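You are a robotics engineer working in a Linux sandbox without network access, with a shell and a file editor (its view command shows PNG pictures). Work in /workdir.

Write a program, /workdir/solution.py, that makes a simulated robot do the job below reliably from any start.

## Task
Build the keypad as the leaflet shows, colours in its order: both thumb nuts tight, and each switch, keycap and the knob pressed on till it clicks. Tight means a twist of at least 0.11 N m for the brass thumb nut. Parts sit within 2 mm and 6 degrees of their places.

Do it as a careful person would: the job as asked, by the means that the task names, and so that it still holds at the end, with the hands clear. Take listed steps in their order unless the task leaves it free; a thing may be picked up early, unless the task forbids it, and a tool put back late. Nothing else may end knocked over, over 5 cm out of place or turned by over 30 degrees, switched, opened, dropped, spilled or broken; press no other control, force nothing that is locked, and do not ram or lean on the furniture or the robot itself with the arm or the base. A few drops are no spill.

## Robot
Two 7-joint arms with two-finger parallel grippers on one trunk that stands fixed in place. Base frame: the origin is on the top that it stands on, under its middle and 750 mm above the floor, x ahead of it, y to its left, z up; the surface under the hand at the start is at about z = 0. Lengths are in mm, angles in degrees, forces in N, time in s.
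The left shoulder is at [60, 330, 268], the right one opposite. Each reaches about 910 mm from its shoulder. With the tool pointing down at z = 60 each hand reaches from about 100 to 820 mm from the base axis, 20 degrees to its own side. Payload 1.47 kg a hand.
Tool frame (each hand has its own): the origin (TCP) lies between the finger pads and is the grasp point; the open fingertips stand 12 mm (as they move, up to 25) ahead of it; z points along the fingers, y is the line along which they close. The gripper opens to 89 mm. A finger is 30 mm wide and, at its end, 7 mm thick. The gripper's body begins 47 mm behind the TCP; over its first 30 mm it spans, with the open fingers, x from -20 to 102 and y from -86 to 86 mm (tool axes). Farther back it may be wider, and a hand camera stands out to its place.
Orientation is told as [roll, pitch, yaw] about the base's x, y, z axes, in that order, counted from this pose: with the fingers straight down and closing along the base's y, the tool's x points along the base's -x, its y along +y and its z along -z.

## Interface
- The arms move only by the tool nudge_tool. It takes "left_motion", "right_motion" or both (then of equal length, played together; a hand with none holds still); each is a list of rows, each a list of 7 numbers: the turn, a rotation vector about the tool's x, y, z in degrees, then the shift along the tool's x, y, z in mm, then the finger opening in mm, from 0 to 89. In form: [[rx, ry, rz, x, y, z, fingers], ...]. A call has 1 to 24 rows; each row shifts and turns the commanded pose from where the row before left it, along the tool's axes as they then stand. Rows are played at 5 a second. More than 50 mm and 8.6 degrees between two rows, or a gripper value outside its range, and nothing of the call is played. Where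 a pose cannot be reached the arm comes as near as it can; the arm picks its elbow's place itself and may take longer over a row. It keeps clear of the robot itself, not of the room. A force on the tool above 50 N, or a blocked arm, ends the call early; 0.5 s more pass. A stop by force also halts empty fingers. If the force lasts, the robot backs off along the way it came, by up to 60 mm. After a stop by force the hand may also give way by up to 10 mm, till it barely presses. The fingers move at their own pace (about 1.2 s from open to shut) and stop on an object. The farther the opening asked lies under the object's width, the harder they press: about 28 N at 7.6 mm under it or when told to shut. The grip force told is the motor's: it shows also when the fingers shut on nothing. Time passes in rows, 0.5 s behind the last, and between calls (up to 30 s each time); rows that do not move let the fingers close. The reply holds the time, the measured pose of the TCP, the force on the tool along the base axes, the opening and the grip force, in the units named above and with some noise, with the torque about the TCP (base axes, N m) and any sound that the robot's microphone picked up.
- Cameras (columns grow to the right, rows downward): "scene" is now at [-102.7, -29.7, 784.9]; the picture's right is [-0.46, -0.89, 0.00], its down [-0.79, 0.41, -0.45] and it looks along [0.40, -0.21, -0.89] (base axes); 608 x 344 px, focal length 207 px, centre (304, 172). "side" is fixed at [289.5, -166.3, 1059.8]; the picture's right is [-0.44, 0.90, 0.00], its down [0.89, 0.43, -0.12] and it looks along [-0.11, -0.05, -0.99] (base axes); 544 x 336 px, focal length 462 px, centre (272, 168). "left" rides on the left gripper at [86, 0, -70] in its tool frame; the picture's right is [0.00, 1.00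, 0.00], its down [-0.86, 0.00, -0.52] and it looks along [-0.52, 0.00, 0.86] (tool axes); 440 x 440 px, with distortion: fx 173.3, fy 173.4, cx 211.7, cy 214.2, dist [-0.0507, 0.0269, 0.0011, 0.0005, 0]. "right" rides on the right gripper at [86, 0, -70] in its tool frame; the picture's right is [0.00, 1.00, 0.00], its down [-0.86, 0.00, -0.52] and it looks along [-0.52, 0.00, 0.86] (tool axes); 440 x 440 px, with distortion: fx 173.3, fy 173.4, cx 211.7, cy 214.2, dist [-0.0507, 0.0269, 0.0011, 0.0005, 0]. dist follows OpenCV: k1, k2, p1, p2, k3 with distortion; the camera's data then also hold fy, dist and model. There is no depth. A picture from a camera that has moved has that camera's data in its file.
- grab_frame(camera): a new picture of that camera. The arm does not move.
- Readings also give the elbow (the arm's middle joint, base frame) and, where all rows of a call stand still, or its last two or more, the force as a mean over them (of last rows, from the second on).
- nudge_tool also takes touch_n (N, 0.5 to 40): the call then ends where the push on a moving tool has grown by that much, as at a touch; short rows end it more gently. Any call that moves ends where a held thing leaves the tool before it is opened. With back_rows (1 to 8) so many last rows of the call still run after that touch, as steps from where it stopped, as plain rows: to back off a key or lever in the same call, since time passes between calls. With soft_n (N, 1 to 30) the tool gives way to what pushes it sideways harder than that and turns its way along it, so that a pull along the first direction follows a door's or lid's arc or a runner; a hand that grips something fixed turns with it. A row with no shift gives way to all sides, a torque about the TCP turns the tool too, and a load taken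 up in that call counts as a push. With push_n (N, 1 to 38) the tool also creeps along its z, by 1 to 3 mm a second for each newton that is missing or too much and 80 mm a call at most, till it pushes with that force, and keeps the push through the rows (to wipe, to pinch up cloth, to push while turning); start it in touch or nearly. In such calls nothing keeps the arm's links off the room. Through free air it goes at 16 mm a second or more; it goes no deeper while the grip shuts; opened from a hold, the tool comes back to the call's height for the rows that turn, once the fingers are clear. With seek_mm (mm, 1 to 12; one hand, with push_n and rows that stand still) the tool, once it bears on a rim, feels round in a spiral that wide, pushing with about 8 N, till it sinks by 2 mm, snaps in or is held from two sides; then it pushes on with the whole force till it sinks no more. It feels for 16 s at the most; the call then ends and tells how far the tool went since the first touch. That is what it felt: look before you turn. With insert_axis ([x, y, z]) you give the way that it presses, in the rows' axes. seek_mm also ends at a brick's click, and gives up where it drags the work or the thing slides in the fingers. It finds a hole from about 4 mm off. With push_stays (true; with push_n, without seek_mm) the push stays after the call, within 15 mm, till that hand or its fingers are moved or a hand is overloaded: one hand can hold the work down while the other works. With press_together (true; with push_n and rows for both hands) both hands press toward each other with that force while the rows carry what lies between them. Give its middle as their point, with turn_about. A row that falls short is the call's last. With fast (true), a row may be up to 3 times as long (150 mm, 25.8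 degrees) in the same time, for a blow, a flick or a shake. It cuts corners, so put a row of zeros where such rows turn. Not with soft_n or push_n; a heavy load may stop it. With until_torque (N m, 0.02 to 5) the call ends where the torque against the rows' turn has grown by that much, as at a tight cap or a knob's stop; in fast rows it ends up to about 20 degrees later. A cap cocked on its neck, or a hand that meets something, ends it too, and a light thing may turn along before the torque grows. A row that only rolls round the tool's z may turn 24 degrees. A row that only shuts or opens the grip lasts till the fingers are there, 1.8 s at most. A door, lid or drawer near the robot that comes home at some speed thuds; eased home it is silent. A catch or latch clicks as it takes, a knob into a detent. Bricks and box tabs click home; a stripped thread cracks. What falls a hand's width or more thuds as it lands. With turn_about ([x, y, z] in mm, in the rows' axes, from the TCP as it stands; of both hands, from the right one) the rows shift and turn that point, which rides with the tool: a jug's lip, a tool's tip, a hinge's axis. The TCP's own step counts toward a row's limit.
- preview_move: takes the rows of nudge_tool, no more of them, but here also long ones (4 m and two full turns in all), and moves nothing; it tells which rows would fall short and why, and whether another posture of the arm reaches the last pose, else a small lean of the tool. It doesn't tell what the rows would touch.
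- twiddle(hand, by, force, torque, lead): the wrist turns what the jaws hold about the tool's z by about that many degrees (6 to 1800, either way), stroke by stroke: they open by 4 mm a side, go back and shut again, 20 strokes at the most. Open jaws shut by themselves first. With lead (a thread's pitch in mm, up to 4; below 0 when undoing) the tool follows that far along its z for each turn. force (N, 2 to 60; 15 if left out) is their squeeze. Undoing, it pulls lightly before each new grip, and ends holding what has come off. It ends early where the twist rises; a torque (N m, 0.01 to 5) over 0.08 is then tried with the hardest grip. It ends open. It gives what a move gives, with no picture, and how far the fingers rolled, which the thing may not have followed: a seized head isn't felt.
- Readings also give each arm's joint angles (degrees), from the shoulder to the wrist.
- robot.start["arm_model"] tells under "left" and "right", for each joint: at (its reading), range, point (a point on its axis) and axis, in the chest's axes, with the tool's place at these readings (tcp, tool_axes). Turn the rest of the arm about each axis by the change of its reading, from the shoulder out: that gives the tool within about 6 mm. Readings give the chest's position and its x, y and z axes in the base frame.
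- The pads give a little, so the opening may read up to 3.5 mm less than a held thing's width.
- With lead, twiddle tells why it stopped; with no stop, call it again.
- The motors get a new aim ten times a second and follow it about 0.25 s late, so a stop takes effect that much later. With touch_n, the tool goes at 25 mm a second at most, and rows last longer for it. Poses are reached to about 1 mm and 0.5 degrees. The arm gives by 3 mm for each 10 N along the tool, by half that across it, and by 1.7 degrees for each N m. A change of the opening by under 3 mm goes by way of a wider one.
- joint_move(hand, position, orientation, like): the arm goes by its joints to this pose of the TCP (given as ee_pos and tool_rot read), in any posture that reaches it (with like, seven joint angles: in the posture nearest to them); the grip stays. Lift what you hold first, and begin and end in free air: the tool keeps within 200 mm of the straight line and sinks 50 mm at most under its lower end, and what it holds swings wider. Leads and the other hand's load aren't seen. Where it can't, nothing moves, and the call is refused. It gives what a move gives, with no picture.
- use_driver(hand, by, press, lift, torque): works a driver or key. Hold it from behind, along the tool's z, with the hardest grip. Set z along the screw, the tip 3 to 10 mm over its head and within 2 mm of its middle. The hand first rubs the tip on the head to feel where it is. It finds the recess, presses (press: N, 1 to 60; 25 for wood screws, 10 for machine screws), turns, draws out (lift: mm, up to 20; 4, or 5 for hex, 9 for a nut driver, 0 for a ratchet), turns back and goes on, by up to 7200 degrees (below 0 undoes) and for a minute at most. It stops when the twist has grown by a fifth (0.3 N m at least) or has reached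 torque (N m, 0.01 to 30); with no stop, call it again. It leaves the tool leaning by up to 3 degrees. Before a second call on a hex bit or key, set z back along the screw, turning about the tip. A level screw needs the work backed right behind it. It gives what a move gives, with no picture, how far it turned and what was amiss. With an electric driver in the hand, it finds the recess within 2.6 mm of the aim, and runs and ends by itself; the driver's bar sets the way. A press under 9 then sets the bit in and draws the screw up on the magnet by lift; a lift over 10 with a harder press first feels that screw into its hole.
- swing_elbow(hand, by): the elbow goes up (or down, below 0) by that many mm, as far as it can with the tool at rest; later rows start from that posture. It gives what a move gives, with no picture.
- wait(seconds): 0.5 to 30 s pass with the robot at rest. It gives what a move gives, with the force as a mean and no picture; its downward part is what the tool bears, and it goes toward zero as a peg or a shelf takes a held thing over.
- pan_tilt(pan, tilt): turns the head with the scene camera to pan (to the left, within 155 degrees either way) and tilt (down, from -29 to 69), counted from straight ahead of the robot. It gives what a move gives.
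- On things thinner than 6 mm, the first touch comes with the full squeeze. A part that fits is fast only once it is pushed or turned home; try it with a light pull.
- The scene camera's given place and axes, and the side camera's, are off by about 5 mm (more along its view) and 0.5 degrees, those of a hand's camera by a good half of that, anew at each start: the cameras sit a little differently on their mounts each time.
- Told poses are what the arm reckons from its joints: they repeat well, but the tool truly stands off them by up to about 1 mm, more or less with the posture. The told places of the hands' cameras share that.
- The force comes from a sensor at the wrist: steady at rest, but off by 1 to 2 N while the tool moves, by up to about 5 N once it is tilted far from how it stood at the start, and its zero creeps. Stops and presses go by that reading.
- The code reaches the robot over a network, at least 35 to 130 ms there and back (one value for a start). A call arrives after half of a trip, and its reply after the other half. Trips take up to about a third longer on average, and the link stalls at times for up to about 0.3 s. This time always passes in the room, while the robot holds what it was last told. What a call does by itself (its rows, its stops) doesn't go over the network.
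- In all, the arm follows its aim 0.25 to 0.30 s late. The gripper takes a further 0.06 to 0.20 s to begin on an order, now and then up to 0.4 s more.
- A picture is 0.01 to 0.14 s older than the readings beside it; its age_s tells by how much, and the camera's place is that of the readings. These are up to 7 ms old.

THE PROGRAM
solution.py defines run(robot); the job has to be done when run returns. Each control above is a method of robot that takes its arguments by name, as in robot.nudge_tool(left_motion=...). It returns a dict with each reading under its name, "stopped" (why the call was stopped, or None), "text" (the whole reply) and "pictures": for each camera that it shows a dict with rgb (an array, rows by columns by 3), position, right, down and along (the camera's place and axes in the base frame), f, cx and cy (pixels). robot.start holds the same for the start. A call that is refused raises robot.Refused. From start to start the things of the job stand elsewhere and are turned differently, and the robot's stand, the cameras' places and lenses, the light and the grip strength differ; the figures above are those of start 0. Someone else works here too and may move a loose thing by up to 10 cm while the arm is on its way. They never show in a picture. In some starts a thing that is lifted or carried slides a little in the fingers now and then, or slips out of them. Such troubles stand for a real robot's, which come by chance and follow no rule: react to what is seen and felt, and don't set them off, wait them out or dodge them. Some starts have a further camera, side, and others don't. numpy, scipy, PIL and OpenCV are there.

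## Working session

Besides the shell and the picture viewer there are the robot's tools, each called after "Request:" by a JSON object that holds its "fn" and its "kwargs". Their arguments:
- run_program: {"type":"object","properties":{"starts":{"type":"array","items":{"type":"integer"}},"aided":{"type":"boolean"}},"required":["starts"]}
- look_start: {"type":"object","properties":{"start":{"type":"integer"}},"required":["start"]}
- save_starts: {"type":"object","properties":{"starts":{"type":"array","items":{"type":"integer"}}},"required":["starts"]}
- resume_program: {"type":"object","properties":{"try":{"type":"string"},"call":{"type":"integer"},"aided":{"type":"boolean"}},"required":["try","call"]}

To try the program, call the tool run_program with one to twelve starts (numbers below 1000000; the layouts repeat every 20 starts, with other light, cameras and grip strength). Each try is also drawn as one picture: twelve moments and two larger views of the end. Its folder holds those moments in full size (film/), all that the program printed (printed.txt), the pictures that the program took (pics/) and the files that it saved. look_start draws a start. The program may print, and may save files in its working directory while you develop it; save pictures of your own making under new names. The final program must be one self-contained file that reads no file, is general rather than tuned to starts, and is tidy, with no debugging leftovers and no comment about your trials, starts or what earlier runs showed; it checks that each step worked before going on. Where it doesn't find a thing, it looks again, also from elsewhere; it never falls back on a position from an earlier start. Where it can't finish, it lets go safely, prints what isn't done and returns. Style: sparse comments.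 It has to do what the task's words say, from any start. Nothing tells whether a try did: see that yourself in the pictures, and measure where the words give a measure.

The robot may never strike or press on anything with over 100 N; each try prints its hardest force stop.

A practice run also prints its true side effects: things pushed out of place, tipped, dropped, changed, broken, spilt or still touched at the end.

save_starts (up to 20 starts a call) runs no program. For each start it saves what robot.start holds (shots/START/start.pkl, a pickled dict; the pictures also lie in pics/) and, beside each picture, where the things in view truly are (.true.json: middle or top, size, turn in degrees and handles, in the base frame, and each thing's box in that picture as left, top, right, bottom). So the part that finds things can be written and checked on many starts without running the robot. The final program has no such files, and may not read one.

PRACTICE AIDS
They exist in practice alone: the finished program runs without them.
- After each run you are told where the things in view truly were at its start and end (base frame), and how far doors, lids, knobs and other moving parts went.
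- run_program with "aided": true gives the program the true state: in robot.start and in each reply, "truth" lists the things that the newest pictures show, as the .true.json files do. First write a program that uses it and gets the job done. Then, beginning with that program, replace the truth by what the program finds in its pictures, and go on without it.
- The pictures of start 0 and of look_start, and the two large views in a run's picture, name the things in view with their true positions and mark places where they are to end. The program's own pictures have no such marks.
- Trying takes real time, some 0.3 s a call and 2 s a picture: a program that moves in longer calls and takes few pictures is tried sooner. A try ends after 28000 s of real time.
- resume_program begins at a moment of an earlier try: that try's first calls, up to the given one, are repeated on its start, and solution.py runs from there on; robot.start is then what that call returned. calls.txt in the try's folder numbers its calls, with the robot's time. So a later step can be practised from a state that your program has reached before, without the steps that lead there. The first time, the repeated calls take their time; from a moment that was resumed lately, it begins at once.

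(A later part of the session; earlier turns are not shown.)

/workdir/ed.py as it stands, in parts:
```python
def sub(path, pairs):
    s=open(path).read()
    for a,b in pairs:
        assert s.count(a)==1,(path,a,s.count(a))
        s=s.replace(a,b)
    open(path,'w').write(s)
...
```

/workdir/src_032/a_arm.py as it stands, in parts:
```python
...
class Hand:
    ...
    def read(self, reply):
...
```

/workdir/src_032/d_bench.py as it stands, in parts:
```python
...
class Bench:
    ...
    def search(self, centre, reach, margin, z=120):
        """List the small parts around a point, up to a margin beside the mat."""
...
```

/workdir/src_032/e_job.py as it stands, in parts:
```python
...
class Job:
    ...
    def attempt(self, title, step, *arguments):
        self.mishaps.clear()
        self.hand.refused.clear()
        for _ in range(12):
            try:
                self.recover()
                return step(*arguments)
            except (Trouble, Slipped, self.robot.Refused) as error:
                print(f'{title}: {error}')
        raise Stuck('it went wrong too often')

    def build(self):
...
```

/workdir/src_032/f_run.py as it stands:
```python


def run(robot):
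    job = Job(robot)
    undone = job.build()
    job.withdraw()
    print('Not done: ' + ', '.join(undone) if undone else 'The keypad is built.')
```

```bash
cd /workdir && cat src/b_view.py src/d_bench.py
```

```text
# ---------------------------------------------------------------- the camera

class View:
    """One picture of the hand camera. All views share the correction of its mount."""
    MOUNT = np.array([86., 0., -70.])
    AXES = np.array([[0, 1, 0], [-.8572, 0, -.515], [-.515, 0, .8572]]).T

    def __init__(self, picture, pos, rot, opening, correction):
        self.rgb = picture['rgb'].astype(np.float32)
        self.focal = np.array([picture['f'], picture.get('fy', picture['f'])])
        self.centre = np.array([picture['cx'], picture['cy']])
        self.dist = np.array(picture.get('dist', np.zeros(5)), float)
        self.pos, self.rot, self.correction = pos, rot, correction
        self.free = np.full(self.rgb.shape[:2], 255, np.uint8)
        tip, half = tip_ahead(opening), opening / 2
        finger = [[x, half + y, tip - z] for x in (-17, 17) for y, z in ((-.5, -1), (9, -1), (-.5, 35), (17, 30))]
        link = [[x, half + y, tip - z] for x in (-17, 17) for y, z in ((-5, 33), (20, 30), (38, 60), (38, 75), (-25, 75))]
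        for outline, side in product((finger, link), (-1, 1)):
            self.hide(pos + (np.array(outline) * [1, side, 1]) @ rot.T)
        self.free[int(self.project(pos + rot @ [33, 0, -47])[1]):] = 0

    def hide(self, points):
        cv2.fillConvexPoly(self.free, cv2.convexHull(np.int32(self.project(points).round())), 0)

    @property
    def eye(self):
        return self.pos + self.rot @ (self.MOUNT + self.correction[:3])

    @property
    def axes(self):
        return self.rot @ self.AXES @ turn(self.correction[3:])

    def project(self, points):
        local = (points - self.eye) @ self.axes
        x, y = np.moveaxis(np.clip(local[..., :2] / np.maximum(local[..., 2:], 1), -2.5, 2.5), -1, 0)
        k1, k2, p1, p2, k3 = self.dist
        r2 = x * x + y * y
        gain = 1 + r2 * (k1 + r2 * (k2 + r2 * k3))
        return self.centre + self.focal * np.stack([x * gain + 2 * p1 * x * y + p2 * (r2 + 2 * x * x),
                                                    y * gain + 2 * p2 * x * y + p1 * (r2 + 2 * y * y)], -1)

    def sample(self, pixels, image=None):
        image = self.rgb if image is None else image
        grid = np.float32(pixels).reshape(len(pixels), -1, 2)
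        return cv2.remap(image, grid, None, cv2.INTER_LINEAR).reshape(pixels.shape[:-1] + image.shape[2:])

    def sees(self, pixels):
        return self.sample(pixels, self.free) == 255

    def sharpness(self, points):
        """Pixels per mm, discounted for a slanting look."""
        rays = points - self.eye
        return self.focal[0] * rays[..., 2] ** 2 / norm(rays) ** 3


def grid(origin, across, along, size, step=1.):
    """Points of a plane patch: rows run across, columns along."""
    rows, columns = (np.arange(0, length, step) for length in size)
    return origin + rows[:, None, None] * across + columns[:, None] * along


def mosaic(views, points):
    """Colours at the points, each from the views that see it best."""
    total, weights = np.zeros(points.shape, np.float32), np.full(points.shape[:-1], 1e-20, np.float32)
    for view in views:
        pixels = view.project(points)
        weight = view.sees(pixels) * view.sharpness(points) ** 12
        total += weight[..., None] * view.sample(pixels)
        weights += weight
    return total / weights[..., None]


def blueness(rgb):
    return (rgb[..., 2] - rgb[..., 0]) / (rgb.sum(-1) + 60)


def greenness(rgb):
    return (rgb[..., 1] - np.maximum(rgb[..., 0], rgb[..., 2])) / (rgb.sum(-1) + 60)


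def paleness(rgb):
    return np.log(rgb.min(-1) + 30) / 6


def locate(image, points, boxes, yaws, allowed=True):
    """Best place of a pattern of weighted boxes (x, y, length, width, weight): score, position, yaw."""
    step, best = norm(points[0, 1] - points[0, 0]), (-np.inf,)
    reach = max(np.hypot(abs(x) + length / 2, abs(y) + width / 2) for x, y, length, width, _ in boxes) // step * step + step
    span = np.arange(-reach, reach + step / 2, step)
    for yaw in yaws:
        local = np.stack(np.meshgrid(span, span, indexing='ij'), -1) @ spin(yaw)[:2, :2]
        kernel = np.zeros(local.shape[:2], np.float32)
        for x, y, length, width, weight in boxes:
            cover = np.clip((np.array([length, width]) / 2 - abs(local - [x, y])) / step + .5, 0, 1).prod(-1)
            kernel += weight * cover / cover.sum()
        score = np.where(allowed, cv2.filter2D(image, -1, kernel, borderType=cv2.BORDER_REPLICATE), -1)
        peak = np.unravel_index(score.argmax(), score.shape)
        if score[peak] > best[0]:
            best = score[peak], points[peak], yaw
    return best


# ---------------------------------------------------------------- the long parts, by their edges

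RIM, PRINT, FINE_PRINT = range(3)


def box_edges(x, y, length, width, z, spacing=8., inward=False, kind=RIM):
    """Points on a rectangle, each with the normal that leads out of the material and the kind of its edge."""
    rows = []
    for axis, side in product((0, 1), (-1, 1)):
        half = np.array([length, width]) / 2
        for along in np.linspace(-1, 1, max(2, int(2 * half[1 - axis] / spacing))) * max(.3, half[1 - axis] - 3.5):
            normal = side * np.eye(3)[axis]
            rows.append(np.r_[[x, y, z] + half[axis] * normal + along * np.eye(3)[1 - axis], -normal if inward else normal, kind])
    return np.array(rows)


def printed_ring(x, radius):
    normals = [spin(angle)[:, 0] for angle in range(0, 360, 30)]
    return np.array([[*([x, 0, 0] + radius * normal), *-normal, PRINT] for normal in normals])


class Body:
    """Something rigid with a pose. The long parts have x along the row of keys, toward the knob."""

    def __init__(self, pos, rot, edges=None, tint=None):
        self.pos, self.rot, self.edges, self.tint = np.array(pos, float), rot, edges, tint
        self.match, self.plain_reach = 0., 2.

    def at(self, *local):
        return self.pos + self.rot @ local

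    def covers(self, points, length, width):
        return np.all(abs((points - self.pos) @ spin(self.yaw))[..., :2] < [length / 2, width / 2], -1)

    @property
    def yaw(self):
        return heading(self.rot[:, 0])

    @property
    def tilt(self):
        return tilt_of(self.rot[:, 2])

    def within(self, frame):
        """This pose in the axes of another body, or of the hand."""
        return Body((self.pos - frame.pos) @ frame.rot, frame.rot.T @ self.rot)

    def tool_for(self, pos, rot):
        """Where the tool must be to bring this pose, given in its axes, to that one."""
        rot = rot @ self.rot.T
        return pos - rot @ self.pos, rot

    def moved(self, change):
        return self.pos + change[:3], turn(change[3:]) @ self.rot

    def trace(self, view, reach):
        """Look for print and for the edges that face away from the camera: their model points, pixels and normals."""
        points, normals = self.pos + self.edges[:, :3] @ self.rot.T, self.edges[:, 3:6] @ self.rot.T
        pixels = view.project(points)
        along = view.project(points + .2 * np.cross(self.rot[:, 2], normals)) - pixels
        along /= norm(along)[:, None] + 1e-9
        across = along[:, ::-1] * [1, -1]
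        across *= np.sign(np.sum((view.project(points + .2 * normals) - pixels) * across, 1))[:, None]
        offsets = np.arange(-reach - 1, reach + 1.01, .25)
        patch = pixels[:, None, None] + offsets[:, None, None] * across[:, None, None] + np.c_[[-1, 0, 1]] * along[:, None, None]
        colours = view.sample(patch).mean(2)
        slope, kinds = norm(colours[:, :-6] - colours[:, 6:]), self.edges[:, 6]
        if self.tint:
            tint, tinted = self.tint(colours), reach > np.where(kinds == RIM, self.plain_reach, 2)
            slope[tinted] = 400 * (tint[tinted, :-6] - tint[tinted, 6:])
        peak = slope[:, 1:-1].argmax(1) + 1
        before, top, after = (slope[np.arange(len(peak)), peak + i] for i in (-1, 0, 1))
        offset = offsets[peak + 3] + .125 * (before - after) / np.minimum(before - 2 * top + after, -1e-6)
        rays, sharpness = points - view.eye, view.sharpness(points)
        shown = (kinds != RIM) | (np.sum(rays * normals, 1) / norm(rays) > -.04)
        shown &= view.sees(patch).all((1, 2)) & np.where(kinds == FINE_PRINT, (sharpness > .55) & (reach <= 3), sharpness > .2)
        found = shown & (top >= np.maximum(before, after)) & (top > 10)
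        return self.edges[found, :3], (pixels + offset[:, None] * across)[found], across[found], shown.sum()


LEVEL, FREE, FIXED = np.array([1, 1, 0, 0, 0, 1.]), np.ones(6), np.zeros(6)


def fit_edges(bodies, views, reaches, slack=LEVEL, mount_slack=FIXED):
    """Move the bodies, and the camera's mount if it has slack, till their edges lie on those in the pictures."""
    correction = views[0].correction
    for reach in reaches:
        traces = [(i, view, *body.trace(view, reach)) for i, body in enumerate(bodies) for view in views]
        first = correction.copy()
        scale = np.r_[np.tile(slack * [10, 10, 10, 8, 8, 8], len(bodies)), mount_slack * [4, 4, 4, .7, .7, .7]]
        loose = scale > 0

        def unpack(values):
            changes = np.zeros(len(scale))
            changes[loose] = values * scale[loose]
            correction[:] = first + changes[-6:]
            return [body.moved(change) for body, change in zip(bodies, changes.reshape(-1, 6))]

        def misses(values):
            poses = unpack(values)
            return [np.sum((view.project(poses[i][0] + points @ poses[i][1].T) - pixels) * normals, 1)
                    for i, view, points, pixels, normals, _ in traces]

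        values = least_squares(lambda values: np.concatenate(misses(values) + [.3 * values]), np.zeros(loose.sum()),
                               loss='cauchy', f_scale=reach / 4, max_nfev=8).x
        close = [np.sum(abs(miss) < .6) for miss in misses(values)]
        for i, (body, pose) in enumerate(zip(bodies, unpack(values))):
            own = slice(i * len(views), (i + 1) * len(views))
            body.pos, body.rot = pose
            body.match = sum(close[own]) / max(20, sum(trace[-1] for trace in traces[own]))


STUD, ENCODER, HOLES = 93., 58.9, -65.8 + 19.02 * np.arange(6)
LENGTH, WIDTH, BOARD_THICK, PLATE_THICK, MAT_Z, SLAB_Z = 210., 42., 1.6, 5., 6., 22.8
MAT_SIZE, GUTTER = (660., 170.), 9.
CASE_EDGES = box_edges(0, 0, 214, 44, 0)
BOARD_EDGES = np.vstack([box_edges(0, 0, LENGTH - .4, WIDTH - .4, 0), *(printed_ring(x, 5.85) for x in (-STUD, STUD)),
                         box_edges(45.6, -13.3, 8.8, 8.8, 0, 3, True, FINE_PRINT),
                         *(box_edges(x, 11.6, 4, 2.3, 0, 8, True, FINE_PRINT) for x in HOLES)])
PLATE_EDGES = np.vstack([box_edges(0, 0, LENGTH, WIDTH, 0), *(box_edges(x, 0, 14, 14, 0, 4, True) for x in (*HOLES, ENCODER))])


def table(z, step):
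    return grid(np.array([40., -800., z]), *np.eye(3)[:2], (420, 1120), step)


def find_case(views):
    points = table(SLAB_Z, 3.)
    score, pos, yaw = locate(blueness(mosaic(views, points)), points, [(0, 0, 206, 36, 1), (0, 25, 206, 6, -.5), (0, -25, 206, 6, -.5)],
                             range(-130, -49, 2))
    return Body(pos, spin(yaw), CASE_EDGES, blueness), score


def find_mat(views, case):
    points = table(MAT_Z, 2.)
    sides = [(0, y, 640, 6, w) for y, w in ((-82, 1), (82, 1), (-88, -1), (88, -1))]
    ends = [(x, 0, 6, 160, w) for x, w in ((-327, 1), (327, 1), (-333, -1), (333, -1))]
    score, pos, yaw = locate(paleness(mosaic(views, points)), points, sides + ends, case.yaw + np.arange(-6, 7),
                             case.covers(points, MAT_SIZE[0] - LENGTH, MAT_SIZE[1] - WIDTH))
    return Body(pos, spin(yaw), box_edges(0, 0, *MAT_SIZE, 0, 20), paleness), score


def find_plate(views, limit):
    pattern = [(x, y, 11, 9, weight) for x in (*HOLES, ENCODER) for y, weight in ((0, -2), (11.5, 1), (-11.5, 1))]
    pattern += [(x + 9.5, 0, 3, 9, 2) for x in HOLES] + [(x, 0, 11, 9, -12 / 7) for x in (*HOLES, ENCODER)]
    finds = [locate(paleness(mosaic(views, points)), points, pattern, range(-180, 180, 3), points[..., 0] < limit)
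             for points in (table(z, 2.) for z in (11, 21, 32, 43))]
    _, pos, yaw = max(finds, key=lambda find: find[0])
    return [Body(pos, spin(yaw), PLATE_EDGES)]


def find_board(views, limit):
    """The board both ways round, each placed by the end that would be the encoder's, since the other may be hidden."""
    pattern, guesses = [(0, 0, LENGTH, WIDTH, 1), (0, 0, 240, 72, -.5), (100, 0, 10, WIDTH, .15), (110, 0, 10, WIDTH, -.15)], []
    for points in (table(z, 3.) for z in (12, 36)):
        green = np.clip(greenness(mosaic(views, points)), 0, .08)
        _, pos, yaw = locate(green, points, pattern, range(0, 360, 3), points[..., 0] < limit)
        _, other, back = locate(green, points, pattern, range(yaw + 177, yaw + 184, 3), points[..., 0] < limit)
        guesses += [Body(pos, spin(yaw), BOARD_EDGES, greenness), Body(other, spin(back), BOARD_EDGES, greenness)]
    return guesses


# ---------------------------------------------------------------- the work place

class Bench:
    """What is known of the work place, and the ways to look at it."""

    def __init__(self, robot, hand):
        self.robot, self.hand = robot, hand
        self.correction = np.zeros(6)
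        self.ground = table(11, 1.)
        self.clutter = np.zeros(self.ground.shape[:2], np.float32)
        self.parts, self.high_views, self.handled, self.loose = [], [], set(), [*SHAPES, 'brass nut']
        self.mat = self.case = self.keypad = self.white = self.portrait = None
        self.tops = {-STUD: 42, STUD: 42}

    def snap(self):
        hand = self.hand
        picture = self.robot.grab_frame(camera=hand.side)['pictures'][hand.side]
        return View(picture, hand.pos, hand.rot, hand.width, self.correction)

    def look(self, point, z=TRAVEL_Z, back=View.MOUNT[0], yaw=None):
        """Picture of a point with the TCP about that far past it; by default from straight above."""
        hand, options = self.hand, []
        for angle, past in product(range(0, 360, 30), (0, 25, 55, 86, 110, 125)):
            rot = upright(angle)
            pos = at_height(point, z) - past * rot[:, 0]
            if z < TRAVEL_Z:
                known = past < 30 or floor_at(self.mat, pos, -10)
                pos[2] = max(z, self.height_at(np.vstack([ring(pos, 12), ring(pos, 30), ring(pos, 50)])).max() + 34, 0 if known else 80)
            poses = [(at_height(pos, max(pos[2], TRAVEL_Z)), rot), (pos, rot)]
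            cost = .5 * abs(past - back) + pos[2] - z + (0 if yaw is None else abs(wrap(angle - yaw)))
            options.append((cost, poses[:1 + (z < TRAVEL_Z)], None, poses))
        for _ in range(3):
            (above, (pos, rot)), flipped = hand.choose(options)
            with suppress(Trouble):
                hand.travel(*above, flipped)
                if pos[2] < TRAVEL_Z:
                    hand.line(pos, step=12)
                view = self.snap()
                hand.rise()
< truncated lines 305-332 >
... = page_points(self.mat, -90, 0)
        views = self.high_views + [self.look(self.case.pos, 105, 0, self.case.yaw + angle) for angle in (180, 270, 0, 60)]
        fit_edges([self.case], views, (8, 5, 3, 2, 1.5), LEVEL, FREE)
        fit_edges([self.mat], views, (3, 2))
        greys = mosaic(views, grid(self.mat.at(-320, -80, 0), *self.mat.rot.T[:2], (640, 160), 4))
        self.white = np.median(greys, (0, 1)) / np.median(greys, (0, 1)).mean()

    def read_leaflet(self):
        """The colours of the keys, from the leaflet's view of the keypad from above."""
        slope, along = self.mat.rot @ [0, .5, .866], self.mat.rot[:, 0]
        page = grid(page_points(self.mat, -120, 0), slope, along, (110, 460), 1.)
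        frame = [(0, y, 98, 3, weight) for offset, weight in ((7.5, -1), (12.5, 2), (17, -1)) for y in (-offset, offset)]
        frame += [(x, 0, 3, 24, weight) for offset, weight in ((49.5, 1), (54, -1)) for x in (-offset, offset)]
        for x, z in ((200, 100), (170, 130), (60, 100), (-80, 100)):
            view = self.look(self.mat.at(x, 68, 0), z, 0, self.mat.yaw + 180)
            score, centre, _ = locate(-blueness(mosaic([view], page) / self.white), page, frame, (90,))
            keys = [mosaic([view], grid(centre + .46 * x * along - 3 * (slope + along), slope, along, (6.5, 6.5), .5)) for x in HOLES]
            paper = np.median(mosaic([view], grid(centre - 25 * along + 17 * slope, slope, along, (6, 50))), (0, 1)) + 1
            tints = [chroma(key.mean((0, 1)) / paper) for key in keys]
            fits = [{'white': -norm(tint), **{name: tint @ spin(hue)[:2, 0] for name, hue in HUES.items()}} for tint in tints]
            order = max(permutations(COLOURS), key=lambda order: sum(fit[name] for fit, name in zip(fits, order)))
            if score > .4 and all(fit[name] > (-.15 if name == 'white' else .8 * norm(tint)) for fit, name, tint in zip(fits, order, tints)):
                return order
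        raise Trouble('the leaflet could not be read')

    def measure(self, guesses):
        """Look closely at a long part; gives the guess that fits it best, and the pictures."""
        first = guesses[0]
        views = [self.look(first.pos)]
        for side in (-1, 1):
            with suppress(Trouble):
                views.append(self.look(first.at(80 * side, 40 * side, 0)))
        for body in guesses:
            if self.case.covers(body.pos, 60, 30):
                body.plain_reach = 0  # on the case only its colour tells the board's rim from the case's
            fit_edges([body], views, (12, 8, 5, 3, 2, 1.5), FREE)
        return max(guesses, key=lambda body: body.match), views

    def locate_long(self, finder):
        """Find the board or the plate from above and measure it from close by."""
        for attempt in range(4):
            if attempt or not self.high_views:
                self.overview((230., 290., 160., 250.)[attempt])
            guesses = finder(self.high_views, self.hand.wall[0])
            for body in guesses:
                fit_edges([body], self.high_views, (6, 4, 2), FREE * .3)
            body, views = self.measure(guesses)
            if body.match > .45 and body.pos[0] < self.hand.wall[0]:
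                return body, views
        raise Trouble('it is not to be seen')

    def refit(self, body, views, view):
        """Add a new picture to a long part's fit; tells whether it still lay where it was."""
        probe = Body(body.pos, body.rot, body.edges, body.tint)
        fit_edges([probe], [view], (5, 3, 2))
        if probe.match < .4 or max(norm(probe.at(x, 0, 0) - body.at(x, 0, 0)) for x in (-STUD, STUD)) > 2.5:
            self.high_views = []
            return False
        fit_edges([body], views + [view], (2, 1.5), FREE)
        return True

    def sight(self, body, pos, rot, flipped):
        """Measure a level body in the posture of the coming step, since the arm's errors differ with the posture."""
        views = []
        for shift in (-70, 0, -140):
            if self.hand.strain(pos + shift * rot[:, 0], rot, flipped) < 100:
                with suppress(Trouble):
                    self.hand.travel(pos + shift * rot[:, 0], rot, flipped)
                    views.append(self.snap())
        if views:
            body.rot = spin(body.yaw)
            fit_edges([body], views, (6, 4, 2, 1.5), UPRIGHT)

    def on_case(self, body):
        return self.case.covers(body.pos + body.edges[:, :3] @ body.rot.T, LENGTH + 4, WIDTH + 4).any()

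    def track_keypad(self, views, first_free):
        """Measure the keypad by the plate's rim and the holes that are still free."""
        keypad = self.keypad
        rim = (abs(PLATE_EDGES[:, 1]) > 10) | (abs(PLATE_EDGES[:, 0]) > 90)
        keypad.edges = PLATE_EDGES[rim | (PLATE_EDGES[:, 0] > (np.inf if first_free is None else first_free - 9))]
        fit_edges([keypad], views, (4, 2, 1.5), LEVEL * .04)
        self.case.pos, self.case.rot = at_height(keypad.pos, SLAB_Z), keypad.rot

    def portray_keypad(self):
        self.portrait = self.look(self.keypad.pos, 130, 70, self.keypad.yaw + 90)

    def stray(self):
        """Where something has come to lie on the keypad or near it since its portrait; None if nothing has."""
        hand, pose = self.hand, (self.portrait.pos, self.portrait.rot)
        hand.travel(*pose, hand.choose([(0, [pose], None, None)])[1])
        points = grid(self.keypad.at(-130, -46, 0), *self.keypad.rot.T[:2], (260, 104))
        old, new = (mosaic([view], points) for view in (self.portrait, self.snap()))
        change = np.maximum(new - cv2.dilate(old, kernel(3)), 0) + np.minimum(new - cv2.erode(old, kernel(3)), 0)
        change = norm(change - .5 * change.mean(-1, keepdims=True)) / ((old + new).mean(-1) / 2 + 30)
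        known = cv2.erode(np.uint8((old.sum(-1) > 0) & (new.sum(-1) > 0)), kernel(5))
        energy = cv2.GaussianBlur(np.minimum(change, .3) * known, (0, 0), 5)
        peak = np.unravel_index(energy.argmax(), energy.shape)
        ray = points[peak] + np.linspace(.2, -.2, 80)[:, None] * (self.portrait.eye - points[peak])
        place = ray[np.argmax(ray[:, 2] < self.height_at(ray) + 7)]
        return at_height(place, max(place[2], 12)) if energy[peak] > .1 else None

    def height_at(self, points):
        case = self.case
        layers = [floor_at(self.mat, points, 2), 14.5 * case.covers(points, 226, 66), (31 if self.keypad else 26) * case.covers(points, 217, 48)]
        return np.max(layers + [top * case.covers(points - x * case.rot[:, 0], 19, 19) for x, top in self.tops.items()], 0)

    def clutter_at(self, points, image=None):
        cells = np.clip(np.int32(points - self.ground[0, 0] + .5)[..., :2], 0, np.array(self.clutter.shape) - 1)
        return (self.clutter if image is None else image)[cells[..., 0], cells[..., 1]]

    def window(self, centre, reach):
        row, column = np.int32(centre - self.ground[0, 0])[:2]
        return np.s_[max(0, row - reach):max(1, row + reach), max(0, column - reach):max(1, column + reach)]

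    def scan(self, views, centre, reach, ignored=None):
        """Renew the map of obstacles around a point."""
        window = self.window(centre, reach + 40)
        points = self.ground[window]
        image = mosaic(views, points)
        known = cv2.erode(np.uint8(image.sum(-1) > 0), np.ones((5, 5))) > 0
        known &= ~self.case.covers(points, 226, 66) & (points[..., 0] < self.hand.wall[0] + 2)
        known &= (norm(points[..., :2] - self.hand.chain.shoulder[:2]) > 70) & (norm(points[..., :2]) > 54)
        if ignored:
            known &= ~ignored.covers(points, LENGTH + 12, WIDTH + 12)
        bulk = bulk_map(image, known, floor_at(self.mat, points) > 0, abs(points[:, 0, 0] - self.hand.wall[0] + 7) < 11)
        fresh = known & (norm((points - centre)[..., :2]) < reach)
        self.clutter[window][fresh] = bulk[fresh]

    def spots(self, centre, reach, least):
        """Places in the map, apart from the listed parts, that may be small parts; and how much each stands out."""
        window, bulk = self.window(centre, reach + 20), self.clutter.copy()
        for part in self.parts:
            if part.credit > least and part.shape is not BLOCK:
                self.paint(part.pos, 12, 0, bulk)
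        points, energy = self.ground[window], cv2.GaussianBlur(bulk[window], (0, 0), 5.5)
        peaks = (norm((points - centre)[..., :2]) < reach) & (energy == cv2.dilate(energy, np.ones((19, 19)))) & (energy > .08)
        return [(spot, peak - np.percentile(self.clutter_at(ring(spot, 17), bulk), 75)) for spot, peak in zip(points[peaks], energy[peaks])]

    def search(self, centre, reach, margin, z=120):
        """List the small parts around a point, up to a margin beside the mat."""
        def wanted(points):
            return (norm((points - centre)[..., :2]) < reach) & self.mat.covers(points, *np.add(MAT_SIZE, 2 * margin))

        points = self.ground[60:280:40, ::40].copy()
        points[1::2] = points[1::2, ::-1]
        views = self.survey([point for row in points[[4, 1, 2, 3, 0, 5]] for point in row[wanted(row)]], z)
        self.parts = [part for part in self.parts if not wanted(part.pos)]
        self.scan(views, centre, reach)
        seen = []
        for _ in range(2):  # a part that touches another only stands out once that one is listed
            for spot, contrast in self.spots(centre, reach, -1):
                if wanted(spot) and all(norm(spot - other) > 6 for other in seen):
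                    seen.append(spot)
                    part = recognise(views, spot, self.mat, self.white, False, self.loose)
                    if part and all(norm(other.pos - part.pos) > 8 or other.credit < part.credit for other in self.parts):
                        part.contrast, part.pos = contrast, part.pos if part.credit > .35 else spot
                        self.parts = [other for other in self.parts if norm(other.pos - part.pos) > 8] + [part]

    def inspect(self, guess, least):
        """Look closely at a listed place and correct the list; gives the part there and its pictures."""
        self.parts.remove(guess)
        views = [self.look(guess.pos)]
        self.scan(views, guess.pos, 50)
        spots = [spot for spot, contrast in self.spots(guess.pos, 16, .2) if contrast > .03]
        spot = min(spots, key=lambda spot: norm(spot - guess.pos), default=guess.pos)
        part = recognise(views, spot, self.mat, self.white, False, self.loose)
        if part and spots and (may_lean(part, self.mat) or part.shape.kind == 'nut' and part.shape in self.handled):
            yaw = heading(views[0].rot[:, 1]) - 90
            self.hand.grip(42)
            views = [self.look(spot, 56, back, None if turned is None else yaw + turned) for back, turned in ((86, None), (25, 90), (10, 200))]
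            part = recognise(views, spot, self.mat, self.white, True, self.loose)
        if not part or part.credit < least:
            return None, views
        part.visits = guess.visits + 1
        self.parts = [other for other in self.parts if norm(other.pos - part.pos) > 10] + [part]
        return part, views

    def confirm(self, part, views, view):
        """Add a new picture to a small part's fit; tells whether it still lay where it was."""
        before, patch = part.pos, Patch(view, part.pos, self.mat)
        patches = patches_at(views, part.pos, self.mat, 2) + [patch]
        part.fit(patches, FREE if part.tilt > 1 else UPRIGHT)
        floor = min((0, MAT_Z), key=lambda z: abs(part.pos[2] - part.shape.height / 2 - z))
        if part.tilt < 1 and abs(part.pos[2] - part.shape.height / 2 - floor) < 2.5:
            part.pos = at_height(part.pos, floor + part.shape.height / 2)
            part.fit(patches, LEVEL)
        alone = Part(part.shape, part.pos, part.rot).fit([patch], LEVEL)
        return alone.match > .12 and norm(alone.pos - part.pos) < 1.5 and norm((part.pos - before)[:2]) < 3

    def paint(self, point, radius, value, image=None):
        row, column = np.int32(point - self.ground[0, 0])[:2].tolist()
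        cv2.circle(self.clutter if image is None else image, (column, row), radius, value, -1)

    def forget(self, body):
        """Strike what has been lifted from the list and the map."""
        if isinstance(body, Part):
            self.parts = [part for part in self.parts if part is not body]
            self.paint(body.pos, 15, 0)

    def expect(self, shape, pos):
        part = Part(shape, at_height(pos, 11), np.eye(3))
        part.match = part.edge = 1
        self.parts = [other for other in self.parts if other.shape is not shape or other.match < 1] + [part]
        self.handled.add(shape)
        self.paint(pos, 10, .3)
        return part

    def find(self, name):
        """Inspect the likeliest places for a part, and search anew, ever wider, while it is at none of them."""
        shape, lost = SHAPES[name], []

        def promise(part):
            if part.shape is shape and part.credit > least:
                return 1 + part.credit - .1 * part.visits
            if part.visits or part.shape is BLOCK:
                return 0
            alike = {part.shape.colour, shape.colour}
            if part.credit > SURE:
                return .06 * (len(alike) == 1)
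            if len(alike) == 1 and shape.colour in HUES:
                return .1 + max(part.contrast, 0)
            return max(part.contrast, part.credit / 3) * (len(alike) == 1 or alike in ({'white', 'black'}, {'yellow', 'brass'}) or least < .25)

        if not self.parts:
            self.search(self.mat.pos, 600, 40)
        for least, z in ((.35, 120), (.3, 90), (.2, 140), (.2, None)):
            while max(map(promise, self.parts), default=0) > .05:
                guess = max(self.parts, key=promise)
                vivid = shape.colour in HUES and (shape in self.handled or least < .35) and floor_at(self.mat, guess.pos, 15)
                part, views = self.inspect(guess, .08 if vivid else least)
                if part and part.shape is shape:
                    return part, views
                if guess.shape is shape and guess.credit > .45 and not lost:
                    lost.append(guess)
                    self.search(guess.pos, 130, 130)
            if z:
                self.search(self.mat.pos, 600, 130, z)
        raise Stuck(f'the {name} is not to be seen')

    def free_places(self, near):
        """Clear places on the mat, those first that are near and leave the arm room to tilt the hand."""
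        crowd = cv2.dilate(self.clutter, kernel(57))
        points = self.ground[::20, ::20].reshape(-1, 3)
        points = points[(floor_at(self.mat, points, -22) > 0) & ~self.case.covers(points, 290, 130)]
        cramped = np.maximum(0, 250 - norm((points - self.hand.chain.shoulder)[:, :2]))
        costs = 400 * np.maximum(.07, self.clutter_at(points, crowd)) + .05 * norm(points - near) + .15 * cramped
        return [(costs[i], at_height(points[i], MAT_Z)) for i in np.argsort(costs)[:24]]
```

```bash
cd /workdir && cat src/c_parts.py; for d in runs/032_*; do echo -n "$d "; grep -E '== the (first|second) thumb|tighten' $d/log.txt | awk '{ if ($3=="==") printf " | "; else printf "%s ", $4}'; echo; done
```

```text
# ---------------------------------------------------------------- the small parts, by drawing and comparing

HUES = {'red': 0, 'yellow': 43, 'green': 135, 'blue': 218, 'purple': 275}
COLOURS = [*HUES, 'white']
MAIN, DARK, LIGHT = np.eye(3)
UPRIGHT = np.array([1, 1, 1, 0, 0, 1.])
SURE = .7


def square(half, other=None):
    return np.array([[1, 1], [-1, 1], [-1, -1], [1, -1]]) * [half, other or half]


def disc(radius):
    return np.array([spin(angle)[:2, 0] for angle in range(0, 360, 24)]) * radius * 1.007


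def ring(point, radius):
    return point + np.insert(disc(radius), 2, 0, 1)


def kernel(size):
    return cv2.getStructuringElement(cv2.MORPH_ELLIPSE, (size, size))


class Shape:
    """A stack of tapered prisms (z, z, outline, outline, paint) with flat marks (z, outline, paint) on its ends."""

    def __init__(self, kind, colour, layers, marks, rests):
        self.kind, self.colour, self.rests = kind, colour, rests
        self.name = f'{colour} {kind}'
        self.round = len(layers[0][2]) > 4
        self.height = max(layer[1] for layer in layers)
        self.width = 2 * max(layer[2].max() for layer in layers)
        faces = []
        for z0, z1, low, high, paint in layers:
            low, high = np.insert(low, 2, z0, 1), np.insert(high, 2, z1, 1)
            walls = [np.array([low[i - 1], low[i], high[i], high[i - 1]]) for i in range(len(low))]
            faces += [(face, paint, (z0 + z1) / 2) for face in (*walls, high, low[::-1])]
        for z, outline, paint in marks:
            faces.append((np.insert(outline if z else outline[::-1], 2, z, 1), paint, z or -1))
        self.points = np.vstack([face for face, _, _ in faces]) - UP * self.height / 2
        self.starts = np.cumsum([0] + [len(face) for face, _, _ in faces])
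        self.normals = np.array([np.cross(face[1] - face[0], face[2] - face[1]) for face, _, _ in faces])
        self.normals /= norm(self.normals)[:, None]
        self.paints = 255 * np.array([paint for _, paint, _ in faces])
        self.levels = np.array([level for _, _, level in faces]) - self.height / 2

    def depth(self, rot):
        """How far it reaches under its middle."""
        return -(self.points @ rot[2]).min()


def switch(colour):
    stem = [(11.3, 15.2, bar, bar, MAIN) for bar in (square(2.1, .6), square(.6, 2.1))]
    return Shape('switch', colour, [(0, 1, square(5.9), square(6.8), DARK), (1, 5.4, square(6.8), square(6.8), DARK),
                                    (5.4, 6.2, square(7.5), square(7.5), MAIN), (6.2, 10.7, square(7.5), square(6.5), MAIN),
                                    (10.7, 11.3, square(3.35), square(3.35), DARK), *stem], [], (78, 105, 137))


def keycap(colour):
    bars, slant = [square(3.75, .45), square(.45, 3.75)], spin(45)[:2, :2]
    symbol = {'green': [(disc(3.05), LIGHT)], 'red': [(square(2.8), LIGHT)], 'purple': [(square(2.7) @ slant, LIGHT)],
              'blue': [(disc(3.5), LIGHT), (disc(2.05), MAIN)], 'yellow': [(bar, DARK) for bar in bars],
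              'white': [(bar @ slant, DARK) for bar in bars]}[colour]
    return Shape('keycap', colour, [(0, 10.3, square(9), square(8.2), MAIN), (10.3, 12, square(8.2), square(6.8), MAIN)],
                 [(0, square(2.1), DARK), *((12, *mark) for mark in symbol)], (101, 180))


SHAPES = {shape.name: shape for shape in [
    *map(switch, COLOURS), *map(keycap, COLOURS),
    Shape('nut', 'brass', [(0, 2.5, disc(5.8), disc(5.8), MAIN), (2.5, 11, disc(7.6), disc(7.6), MAIN)],
          [(z, disc(2.55), DARK) for z in (0, 11)], (90, 180)),
    Shape('knob', 'black', [(0, 16, disc(10.3), disc(10.3), MAIN)], [(0, disc(3.2), DARK)], (90,))]}
BLOCK = Shape('block', 'wooden', [(0, 10, square(15., 4), square(15., 4), MAIN)], [], ())


def page_points(mat, along, up):
    """Points of the leaflet, which leans behind the mat."""
    return mat.pos + np.stack([along, MAT_SIZE[1] / 2 + GUTTER + .5 * up, 3 - MAT_Z + .866 * up], -1) @ mat.rot.T


def matt(rgb):
    """The picture without the highlights on brass."""
    red, green, blue = np.moveaxis(rgb, -1, 0)
    brass = (blue < .5 * red) & (green > .55 * red) & (green < red)
    if brass.sum() < 30:
        return rgb
    usual = np.median(rgb[brass], 0)
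    near = cv2.dilate(np.uint8(brass), kernel(7)) * (blue < .85 * red) | cv2.morphologyEx(np.uint8(brass), cv2.MORPH_CLOSE, kernel(9))
    gleam = near * np.clip(np.minimum((red / usual[0] - 1.1) / .15, (green / (red + 1) - usual[1] / usual[0] - .02) / .05), 0, 1)
    return rgb + np.float32(gleam[..., None] * (1.1 * usual - rgb))


class Patch:
    """The window of a view around a point."""
    ZOOM = 4
    BALL = np.array([point / norm(point) for point in np.array(list(product((-1, 0, 1), repeat=3))) if point.any()])

    def __init__(self, view, point, mat, radius=18):
        self.view, self.eye = view, view.eye
        ball = view.project(point + radius * self.BALL)
        self.corner = ball.min(0).round()
        width, height = np.clip(ball.max(0) - self.corner + 1, 8, 90).astype(int)
        pixels = self.corner + np.stack(np.meshgrid(np.arange(width), np.arange(height)), -1)
        self.rgb = cv2.GaussianBlur(matt(view.sample(pixels)), (5, 5), .7)
        self.ramp = np.float32(3 * (pixels - self.corner) / [width, height])
        self.free = np.float32(view.sees(pixels))
        window = self.filled(cv2.convexHull(np.float32(ball))[:, 0])
        self.weight = (window * self.free).ravel()
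        self.shown = self.weight.sum() / max(1, window.sum())
        self.spread = max(1.5, np.sqrt(window.sum()) / 13)
        self.light = max(40., np.percentile(self.rgb.mean(-1), 70))
        half = np.array(MAT_SIZE) / 2
        rim = np.clip(((point - mat.pos) @ mat.rot)[:2] + disc(45), -half, half)
        on_mat = cv2.GaussianBlur(self.filled(view.project(mat.pos + rim @ mat.rot.T[:2])), (5, 5), 1)
        page = np.maximum(((point - mat.pos) @ mat.rot)[:2] + disc(45) - [0, half[1] + GUTTER], [-np.inf, 0])
        on_page = cv2.GaussianBlur(self.filled(view.project(page_points(mat, *page.T))), (5, 5), 1) * (1 - on_mat) * page[:, 1].any()
        self.zones = [zone for zone in (on_mat, on_page, 1 - on_mat - on_page) if zone.max() > .01]
        self.blank = self.robust(self.rgb - self.backdrop(self.free))

    def filled(self, outline):
        canvas = np.zeros(self.free.shape, np.float32)
        return cv2.fillPoly(canvas, [np.int32((outline - self.corner) * 16)], 1, shift=4)

    def backdrop(self, weight):
        """The smooth ground of mat, leaflet and table, continued from the weighted pixels."""
        ground = 0
        for zone in self.zones:
            sums = np.dstack([self.rgb, np.ones_like(zone)]) * (weight * zone ** 2)[..., None]
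            sums = cv2.GaussianBlur(sums, (0, 0), self.spread) + 1e-3 * sums.mean((0, 1)) + 1e-9
            ground = ground + zone[..., None] * sums[..., :3] / sums[..., 3:]
        return ground

    def robust(self, miss):
        miss = miss.reshape(-1, 3) / self.light
        miss = miss - .5 * (miss @ np.full((3, 1), 1 / 3, np.float32))
        return miss * (self.weight / (1 + np.einsum('ij,ij->i', miss, miss) / .02) ** .25)[:, None]

    def draw(self, shape, pos, rot):
        """How much of each pixel each paint covers, and which way the main paint faces there."""
        pixels = self.view.project(pos + shape.points @ rot.T)
        pixels = np.int32(((pixels - self.corner + .5) * self.ZOOM - .5) * 16)
        eye = (self.eye - pos) @ rot
        facing = np.einsum('ij,ij->i', eye - shape.points[shape.starts[:-1]], shape.normals) > 0
        slopes = (127 * (shape.normals @ rot.T + 1) * shape.paints[:, :1] / 255).tolist()
        paints = shape.paints.tolist()
        height, width = self.free.shape
        canvas = np.zeros((2, height * self.ZOOM, width * self.ZOOM, 3), np.uint8)
        for i in np.argsort(-abs(shape.levels - eye[2]), kind='stable'):
            if facing[i]:
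                outline = pixels[shape.starts[i]:shape.starts[i + 1]]
                cv2.fillConvexPoly(canvas[0], outline, paints[i], shift=4)
                cv2.fillConvexPoly(canvas[1], outline, slopes[i], shift=4)
        return [cv2.GaussianBlur(np.float32(cv2.resize(layer, (width, height), interpolation=cv2.INTER_AREA)) / 255, (7, 7), 1)
                for layer in canvas]

    def compare(self, shape, pos, rot):
        """Misses between the picture and the part at this pose, lit as suits it best; also its main colour."""
        cover, slope = self.draw(shape, pos, rot)
        rest = np.clip(1 - cover.sum(-1), 0, 1)
        own = (self.rgb - rest[..., None] * self.backdrop(rest ** 6 * self.free)).reshape(-1, 3)
        terms = np.dstack([cover, 2 * slope - cover[..., :1], cover[..., :1] * self.ramp]).reshape(-1, 8)
        terms[:, 3:] -= terms[:, :1] * terms[:, 3:].sum(0) / (terms[:, 0].sum() + 1e-3)
        main = {'black': .4, 'white': 1.3}.get(shape.colour, 1)
        usual = self.light * np.array([[main], [.4], [1.5], *[[0]] * 5])
        trust = np.array([[1e-3 if main == 1 else 2], [2], [.5], *[[.3]] * 3, [1], [1]])
        weighted = terms.T * self.weight
        colours = np.linalg.solve(weighted @ terms + np.diagflat(trust), weighted @ own + trust * usual)
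        odd = .2 * np.sqrt(trust) * (colours - usual) / self.light
        miss = own - np.float32(terms @ colours)
        if shape.colour == 'brass':  # metal gleams unevenly, so only its tint can be foretold
            tint = np.float32(colours[0] / norm(colours[0]))
            miss -= .55 * terms[:, :1] * np.outer(miss @ tint, tint)
        return np.vstack([self.robust(miss), odd]), colours, rest

    def outline(self, rest):
        """Contrast across a silhouette, on its fainter sides."""
        rows, columns = np.indices(rest.shape)
        middle = [np.average(index, weights=1.001 - rest) for index in (rows, columns)]
        sectors = np.floor(np.arctan2(rows - middle[0], columns - middle[1]) * 4 / np.pi) % 8
        bands = [(rest > low) & (rest < high) & (self.free > 0) for low, high in ((.03, .3), (.7, .97))]
        steps = [norm(np.subtract(*(self.rgb[band & (sectors == i)].mean(0) for band in bands)))
                 for i in range(8) if all((band & (sectors == i)).any() for band in bands)]
        return np.percentile(steps or [0], 20) / self.light


class Part(Body):
    """A small part; its position is the middle of its axis."""

    def __init__(self, shape, pos, rot):
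        super().__init__(pos, rot)
        self.shape, self.edge, self.contrast, self.visits = shape, 0., 0., 0

    @property
    def credit(self):
        return self.match * min(1, self.edge / .2)

    def misses(self, patches, change=FIXED):
        pos, rot = self.moved(change)
        return np.concatenate([patch.compare(self.shape, pos, rot)[0] for patch in patches]).ravel()

    def rate(self, patches):
        """Note what is left unexplained in the windows, and the share of its own pixels' detail that the part explains."""
        misses, self.colours, self.rests = zip(*(patch.compare(self.shape, self.pos, self.rot) for patch in patches))
        self.cost = sum(np.sum(miss ** 2) for miss in misses)
        masks = [rest.ravel() < .97 for rest in self.rests]
        left = sum(np.sum(miss[:len(mask)][mask] ** 2) for miss, mask in zip(misses, masks))
        self.match = 1 - left / sum(np.sum(patch.blank[mask] ** 2) + 1e-6 for patch, mask in zip(patches, masks))
        return self

    def fit(self, patches, slack, rounds=6):
        probes = np.diag(slack * [.4, .4, .4, 3, 3, 3])[slack > 0]
        misses = self.misses(patches)
        for _ in range(rounds):
            slopes = np.array([self.misses(patches, probe) - self.misses(patches, -probe) for probe in probes]) / 2
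            gram = slopes @ slopes.T
            step = -np.linalg.solve(gram + (.004 * np.trace(gram) + 1e-9) * np.eye(len(probes)), slopes @ misses)
            trials = [(self.misses(patches, gain * step @ probes), gain) for gain in (1, 2.2)]
            better, gain = min(trials, key=lambda trial: trial[0] @ trial[0])
            if better @ better >= misses @ misses:
                break
            misses, (self.pos, self.rot) = better, self.moved(gain * step @ probes)
            if abs(gain * step).max() < .2:
                break
        return self.rate(patches)


def patches_at(views, point, mat, count):
    patches = [Patch(view, point, mat) for view in sorted(views, key=lambda view: -view.sharpness(point))
               if view.sharpness(point) > .3 and view.sees(view.project(point[None]))[0]]
    return [patch for patch in patches if patch.shown > .6][:count]


def chroma(rgb):
    """Hue and saturation as a vector."""
    hue, saturation, _ = cv2.cvtColor(np.float32([[rgb]]), cv2.COLOR_RGB2HSV)[0, 0]
    return saturation * spin(hue)[:2, 0]


def colour_name(rgb):
    """Name of the strongest colour among white-balanced pixels; None where all are grey or brown."""
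    rgb = rgb.reshape(-1, 3)
    strength = np.ptp(rgb, axis=1) / (rgb.max(1) + 20)
    tint = chroma(rgb[strength >= np.percentile(strength, 70)].mean(0))
    name = min(HUES, key=lambda name: abs(wrap(heading(tint) - HUES[name])))
    return name if norm(tint) > (.5 if name in ('red', 'yellow') else .34) else None


def difference(image, backdrop):
    miss = (image - backdrop) / (backdrop.mean(-1, keepdims=True) + 30)
    return norm(miss - .5 * miss.mean(-1, keepdims=True))


def bulk_map(image, known, on_mat, gutter):
    """Contrast of whatever is thicker than a line against the mat, the table or the rows of the gutter behind the mat."""
    contrast = np.full(known.shape, .3, np.float32)
    for zone in map(np.uint8, (on_mat, ~on_mat)):
        inside = (known & (cv2.erode(zone, kernel(7)) > 0))[..., None]
        sums = cv2.blur(cv2.blur(np.dstack([image, np.ones_like(contrast)]) * inside, (45, 45)), (45, 45))
        filled = np.where(inside, image, sums[..., :3] / (sums[..., 3:] + 1e-6))
        backdrop = np.float32(cv2.medianBlur(np.uint8(filled.clip(0, 255)), 45))
        contrast = np.minimum(contrast, difference(image, backdrop) + 1 - cv2.dilate(zone, kernel(9)))
    contrast[gutter] = np.minimum(contrast[gutter], difference(image[gutter], median_filter(image[gutter], (1, 71, 1))))
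    return cv2.morphologyEx(cv2.morphologyEx(contrast * known, cv2.MORPH_CLOSE, kernel(5)), cv2.MORPH_OPEN, kernel(7))


def floor_at(mat, points, margin=0):
    return MAT_Z * mat.covers(points, *np.add(MAT_SIZE, 2 * margin))


def may_lean(part, mat):
    return part.match < SURE or floor_at(mat, part.pos, 12) != floor_at(mat, part.pos, -6)


def recognise(views, spot, mat, white, thorough, loose=SHAPES):
    """The part that best explains what the views show at a spot; only a thorough search tries tipped poses."""
    patches = patches_at(views, spot, mat, 3 if thorough else 2)
    if not patches:
        return None
    view = patches[0].view
    colour = colour_name(view.sample(view.project(grid(spot - [6, 6, 0], *np.eye(3)[:2], (13, 13)))) / white)
    names = [f'{colour or "white"} {kind}' for kind in ('switch', 'keycap')]
    shapes = [SHAPES[name] for name in names + {'yellow': ['brass nut'], None: ['black knob']}.get(colour, []) if name in loose]
    if not shapes:
        return None

    def guess(shape, point, rot, seen):
        z = floor_at(mat, point) + shape.depth(rot)
        return Part(shape, point + (view.eye - point) * (z - point[2]) / (view.eye[2] - point[2]), rot).rate(seen)

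    def doubt(part):
        foot = part.pos[2] - part.shape.depth(part.rot)
        hover = min(abs(foot - floor_at(mat, part.pos, margin)) for margin in (-6, 4))
        if 1 < part.tilt < 179:
            return part.cost * (1.08 + .1 * np.clip(hover - 1.2, 0, 2))
        return part.cost * (1 + .1 * np.clip(hover - .6, 0, 5))

    def best(parts, count):
        return sorted(parts, key=doubt)[:count]

    def around(point, step):
        return [point + [x, y, 0] for x, y in product((-step, 0, step), repeat=2)]

    def resting(shape, tilt, centre):
        """The best fit of a shape that lies with about that tilt."""
        yaws = range(0, 360, 18) if tilt % 180 else range(0, 1 if shape.round else 90, 15)
        rots = [spin(yaw) @ turn([0, tilt, 0]) for yaw in yaws]
        seeds = [guess(shape, point, rot, patches[:1]) for i, point in enumerate(around(centre, 4)) for rot in rots[i % 2::2] or rots]
        seeds = best([seed.rate(patches[:2]) for seed in best(seeds, 12)], 3)
        seed, = best([seed.fit(patches[:2], LEVEL, 3) for seed in seeds], 1)
        seeds = best([Part(shape, seed.pos, spin(yaw) @ seed.rot).rate(patches) for yaw in yaws], 2)
        seed, = best([seed.fit(patches, LEVEL, 3) for seed in seeds], 1)
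        return seed.fit(patches, FREE if tilt % 180 else UPRIGHT, 9)

    finds = []
    for shape in shapes:
        seed, = best([guess(shape, point, spin(20), patches[:1]) for point in around(spot, 4)], 1)
        seed, = best([guess(shape, seed.pos, spin(yaw), patches[:1]) for yaw in range(0, 1 if shape.round else 90, 15)], 1)
        finds.append(seed.fit(patches[:1], LEVEL).fit(patches, UPRIGHT if len(patches) > 1 else LEVEL))
    if colour is None:
        seed, = best([guess(BLOCK, point, spin(mat.yaw + 90), patches[:1]) for point in around(spot, 6)], 1)
        if seed.fit(patches, LEVEL).match > .55:
            finds.append(seed)
    part, = best(finds, 1)
    if thorough and (may_lean(part, mat) or part.shape.kind == 'nut'):
        tries = [resting(shape, tilt, spot) for shape in shapes for tilt in (0, 25, *shape.rests)]
        finds += [part for part in tries if not .1 < part.tilt < 12]
    part, = best(finds, 1)
    part.edge = np.mean([patch.outline(rest) for patch, rest in zip(patches, part.rests)])
    return part
runs/032_start60  | 0.16  | 0.13 0.14 
runs/032_start62  | 0.16  | 0.14 
runs/032_start65  | 0.15  | 0.17 
runs/032_start66  | 0.11 0.11 0.13 0.17  | 0.15 
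runs/032_start69  | 0.14  | 0.13 0.16 
runs/032_start70  | 0.11 0.18  | 0.14 
runs/032_start71  | 0.12 0.15  | 0.14 
runs/032_start76  | 0.02 0.16  | 0.19 
runs/032_start83  | 0.16  | 0.16 
runs/032_start88  | 0.16  | 0.15 
runs/032_start97  | 0.15  | 0.16 
runs/032_start98  | 0.14  | 0.16 
```

```bash
cd /workdir && python - <<'E'
from ed import *
sub(E, [("""            except (Trouble, Slipped, self.robot.Refused) as error:
                print(f'{title}: {error}')""", """            except (Trouble, Slipped, self.robot.Refused) as error:
                print(f'{title}: {error}')
            except (ValueError, cv2.error):
                print(f'{title}: the pictures could not be made out')""")])
E
./build.sh src/a_arm.py src/b_view.py src/c_parts.py src/d_bench.py src/e_job.py src/f_run.py && wc -l solution.py && python - <<'E'
import ast, re, collections
src = open('solution.py').read(); tree = ast.parse(src)
words = collections.Counter(re.findall(r'[A-Za-z_]\w*', src))
defs = set()
for n in ast.walk(tree):
    if isinstance(n, (ast.FunctionDef, ast.ClassDef)): defs.add(n.name)
    elif isinstance(n, ast.Name) and isinstance(n.ctx, ast.Store): defs.add(n.id)
    elif isinstance(n, ast.Attribute) and isinstance(n.ctx, ast.Store): defs.add(n.attr)
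    elif isinstance(n, ast.alias): defs.add(n.asname or n.name)
print('used once:', [d for d in defs if words[d] == 1])
print('longest line', max(map(len, src.split('\n'))))
print([l.strip() for l in src.split('\n') if re.search(r'truth|open\(|pickle|print\(', l)])
print([l.split('#')[1].strip() for l in src.split('\n') if '#' in l and '-----' not in l])
E
sed -n 36,70p src/d_bench.py; timeout 500 python fake.py 4 2>&1 | tail -5
```

```text
1817 solution.py
used once: []
longest line 145
["print(f'{title}: {error}')", "print(f'{title}: the pictures could not be made out')", "print(f'Giving up: {error}')", "print('Not done: ' + ', '.join(undone) if undone else 'The keypad is built.')"]
['with the elbow out, the shoulder does not spin round as the hand goes down', 'the robot guards its shoulders as if the fingers were open', 'metal gleams unevenly, so only its tint can be foretold', "on the case only its colour tells the board's rim from the case's", 'a part that touches another only stands out once that one is listed', 'Width in the fingers, fingertips above its foot and how much higher at most, its foot when home, the top of what it goes on.', 'The point lies between the fingertips. A grip that is not direct only serves to set the part down better.', 'beside the leaflet, the table is known to be clear as far as the part lies', 'it is carried over the open mat, not behind the keypad', 'A keycap that latches while it is gripped can lever its switch out, so it is only set on the stem.', 'Only with the wrist folded over does the arm press without dragging sideways, which would unlatch the switch.']
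            with suppress(Trouble):
                hand.travel(*above, flipped)
                if pos[2] < TRAVEL_Z:
                    hand.line(pos, step=12)
                view = self.snap()
                hand.rise()
                return view
        raise Trouble('the camera cannot get there')

    def survey(self, points, z):
        """Pictures that show all the points well, as far as the arm can get to them."""
        views = []
        for point in points:
            if not any(view.sharpness(point) > .65 * view.sharpness(at_height(view.eye, point[2]))
                       and view.sees(view.project(ring(point, 20))).all() for view in views):
                with suppress(Trouble):
                    views.append(self.look(point, z))
        return views

    def overview(self, x=230.):
        self.high_views = self.survey([np.array([x, y, 0]) for y in range(-620, 141, 40)], 260)

    def explore(self):
        """Find the case and the mat, and calibrate the camera's mount on the case."""
        for x in (230., 300., 170.):
            self.overview(x)
            self.case, case_score = find_case(self.high_views)
            self.mat, mat_score = find_mat(self.high_views, self.case)
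            if case_score > .08 and mat_score > .1:
                break
        else:
            raise Trouble('the case is not to be seen')
        fit_edges([self.case, self.mat], self.high_views, (4, 2))
        self.hand.wall = page_points(self.mat, -90, 0)
        views = self.high_views + [self.look(self.case.pos, 105, 0, self.case.yaw + angle) for angle in (180, 270, 0, 60)]
4 436 [] ['fold', 'shift blue switch'] []
```

```bash
cd /workdir && cp -r src src_033 && cp solution.py tmp/solution_033.py && md5sum solution.py
```

```text
23acc1e6ac513206ed837dffd69bfe0a  solution.py
```

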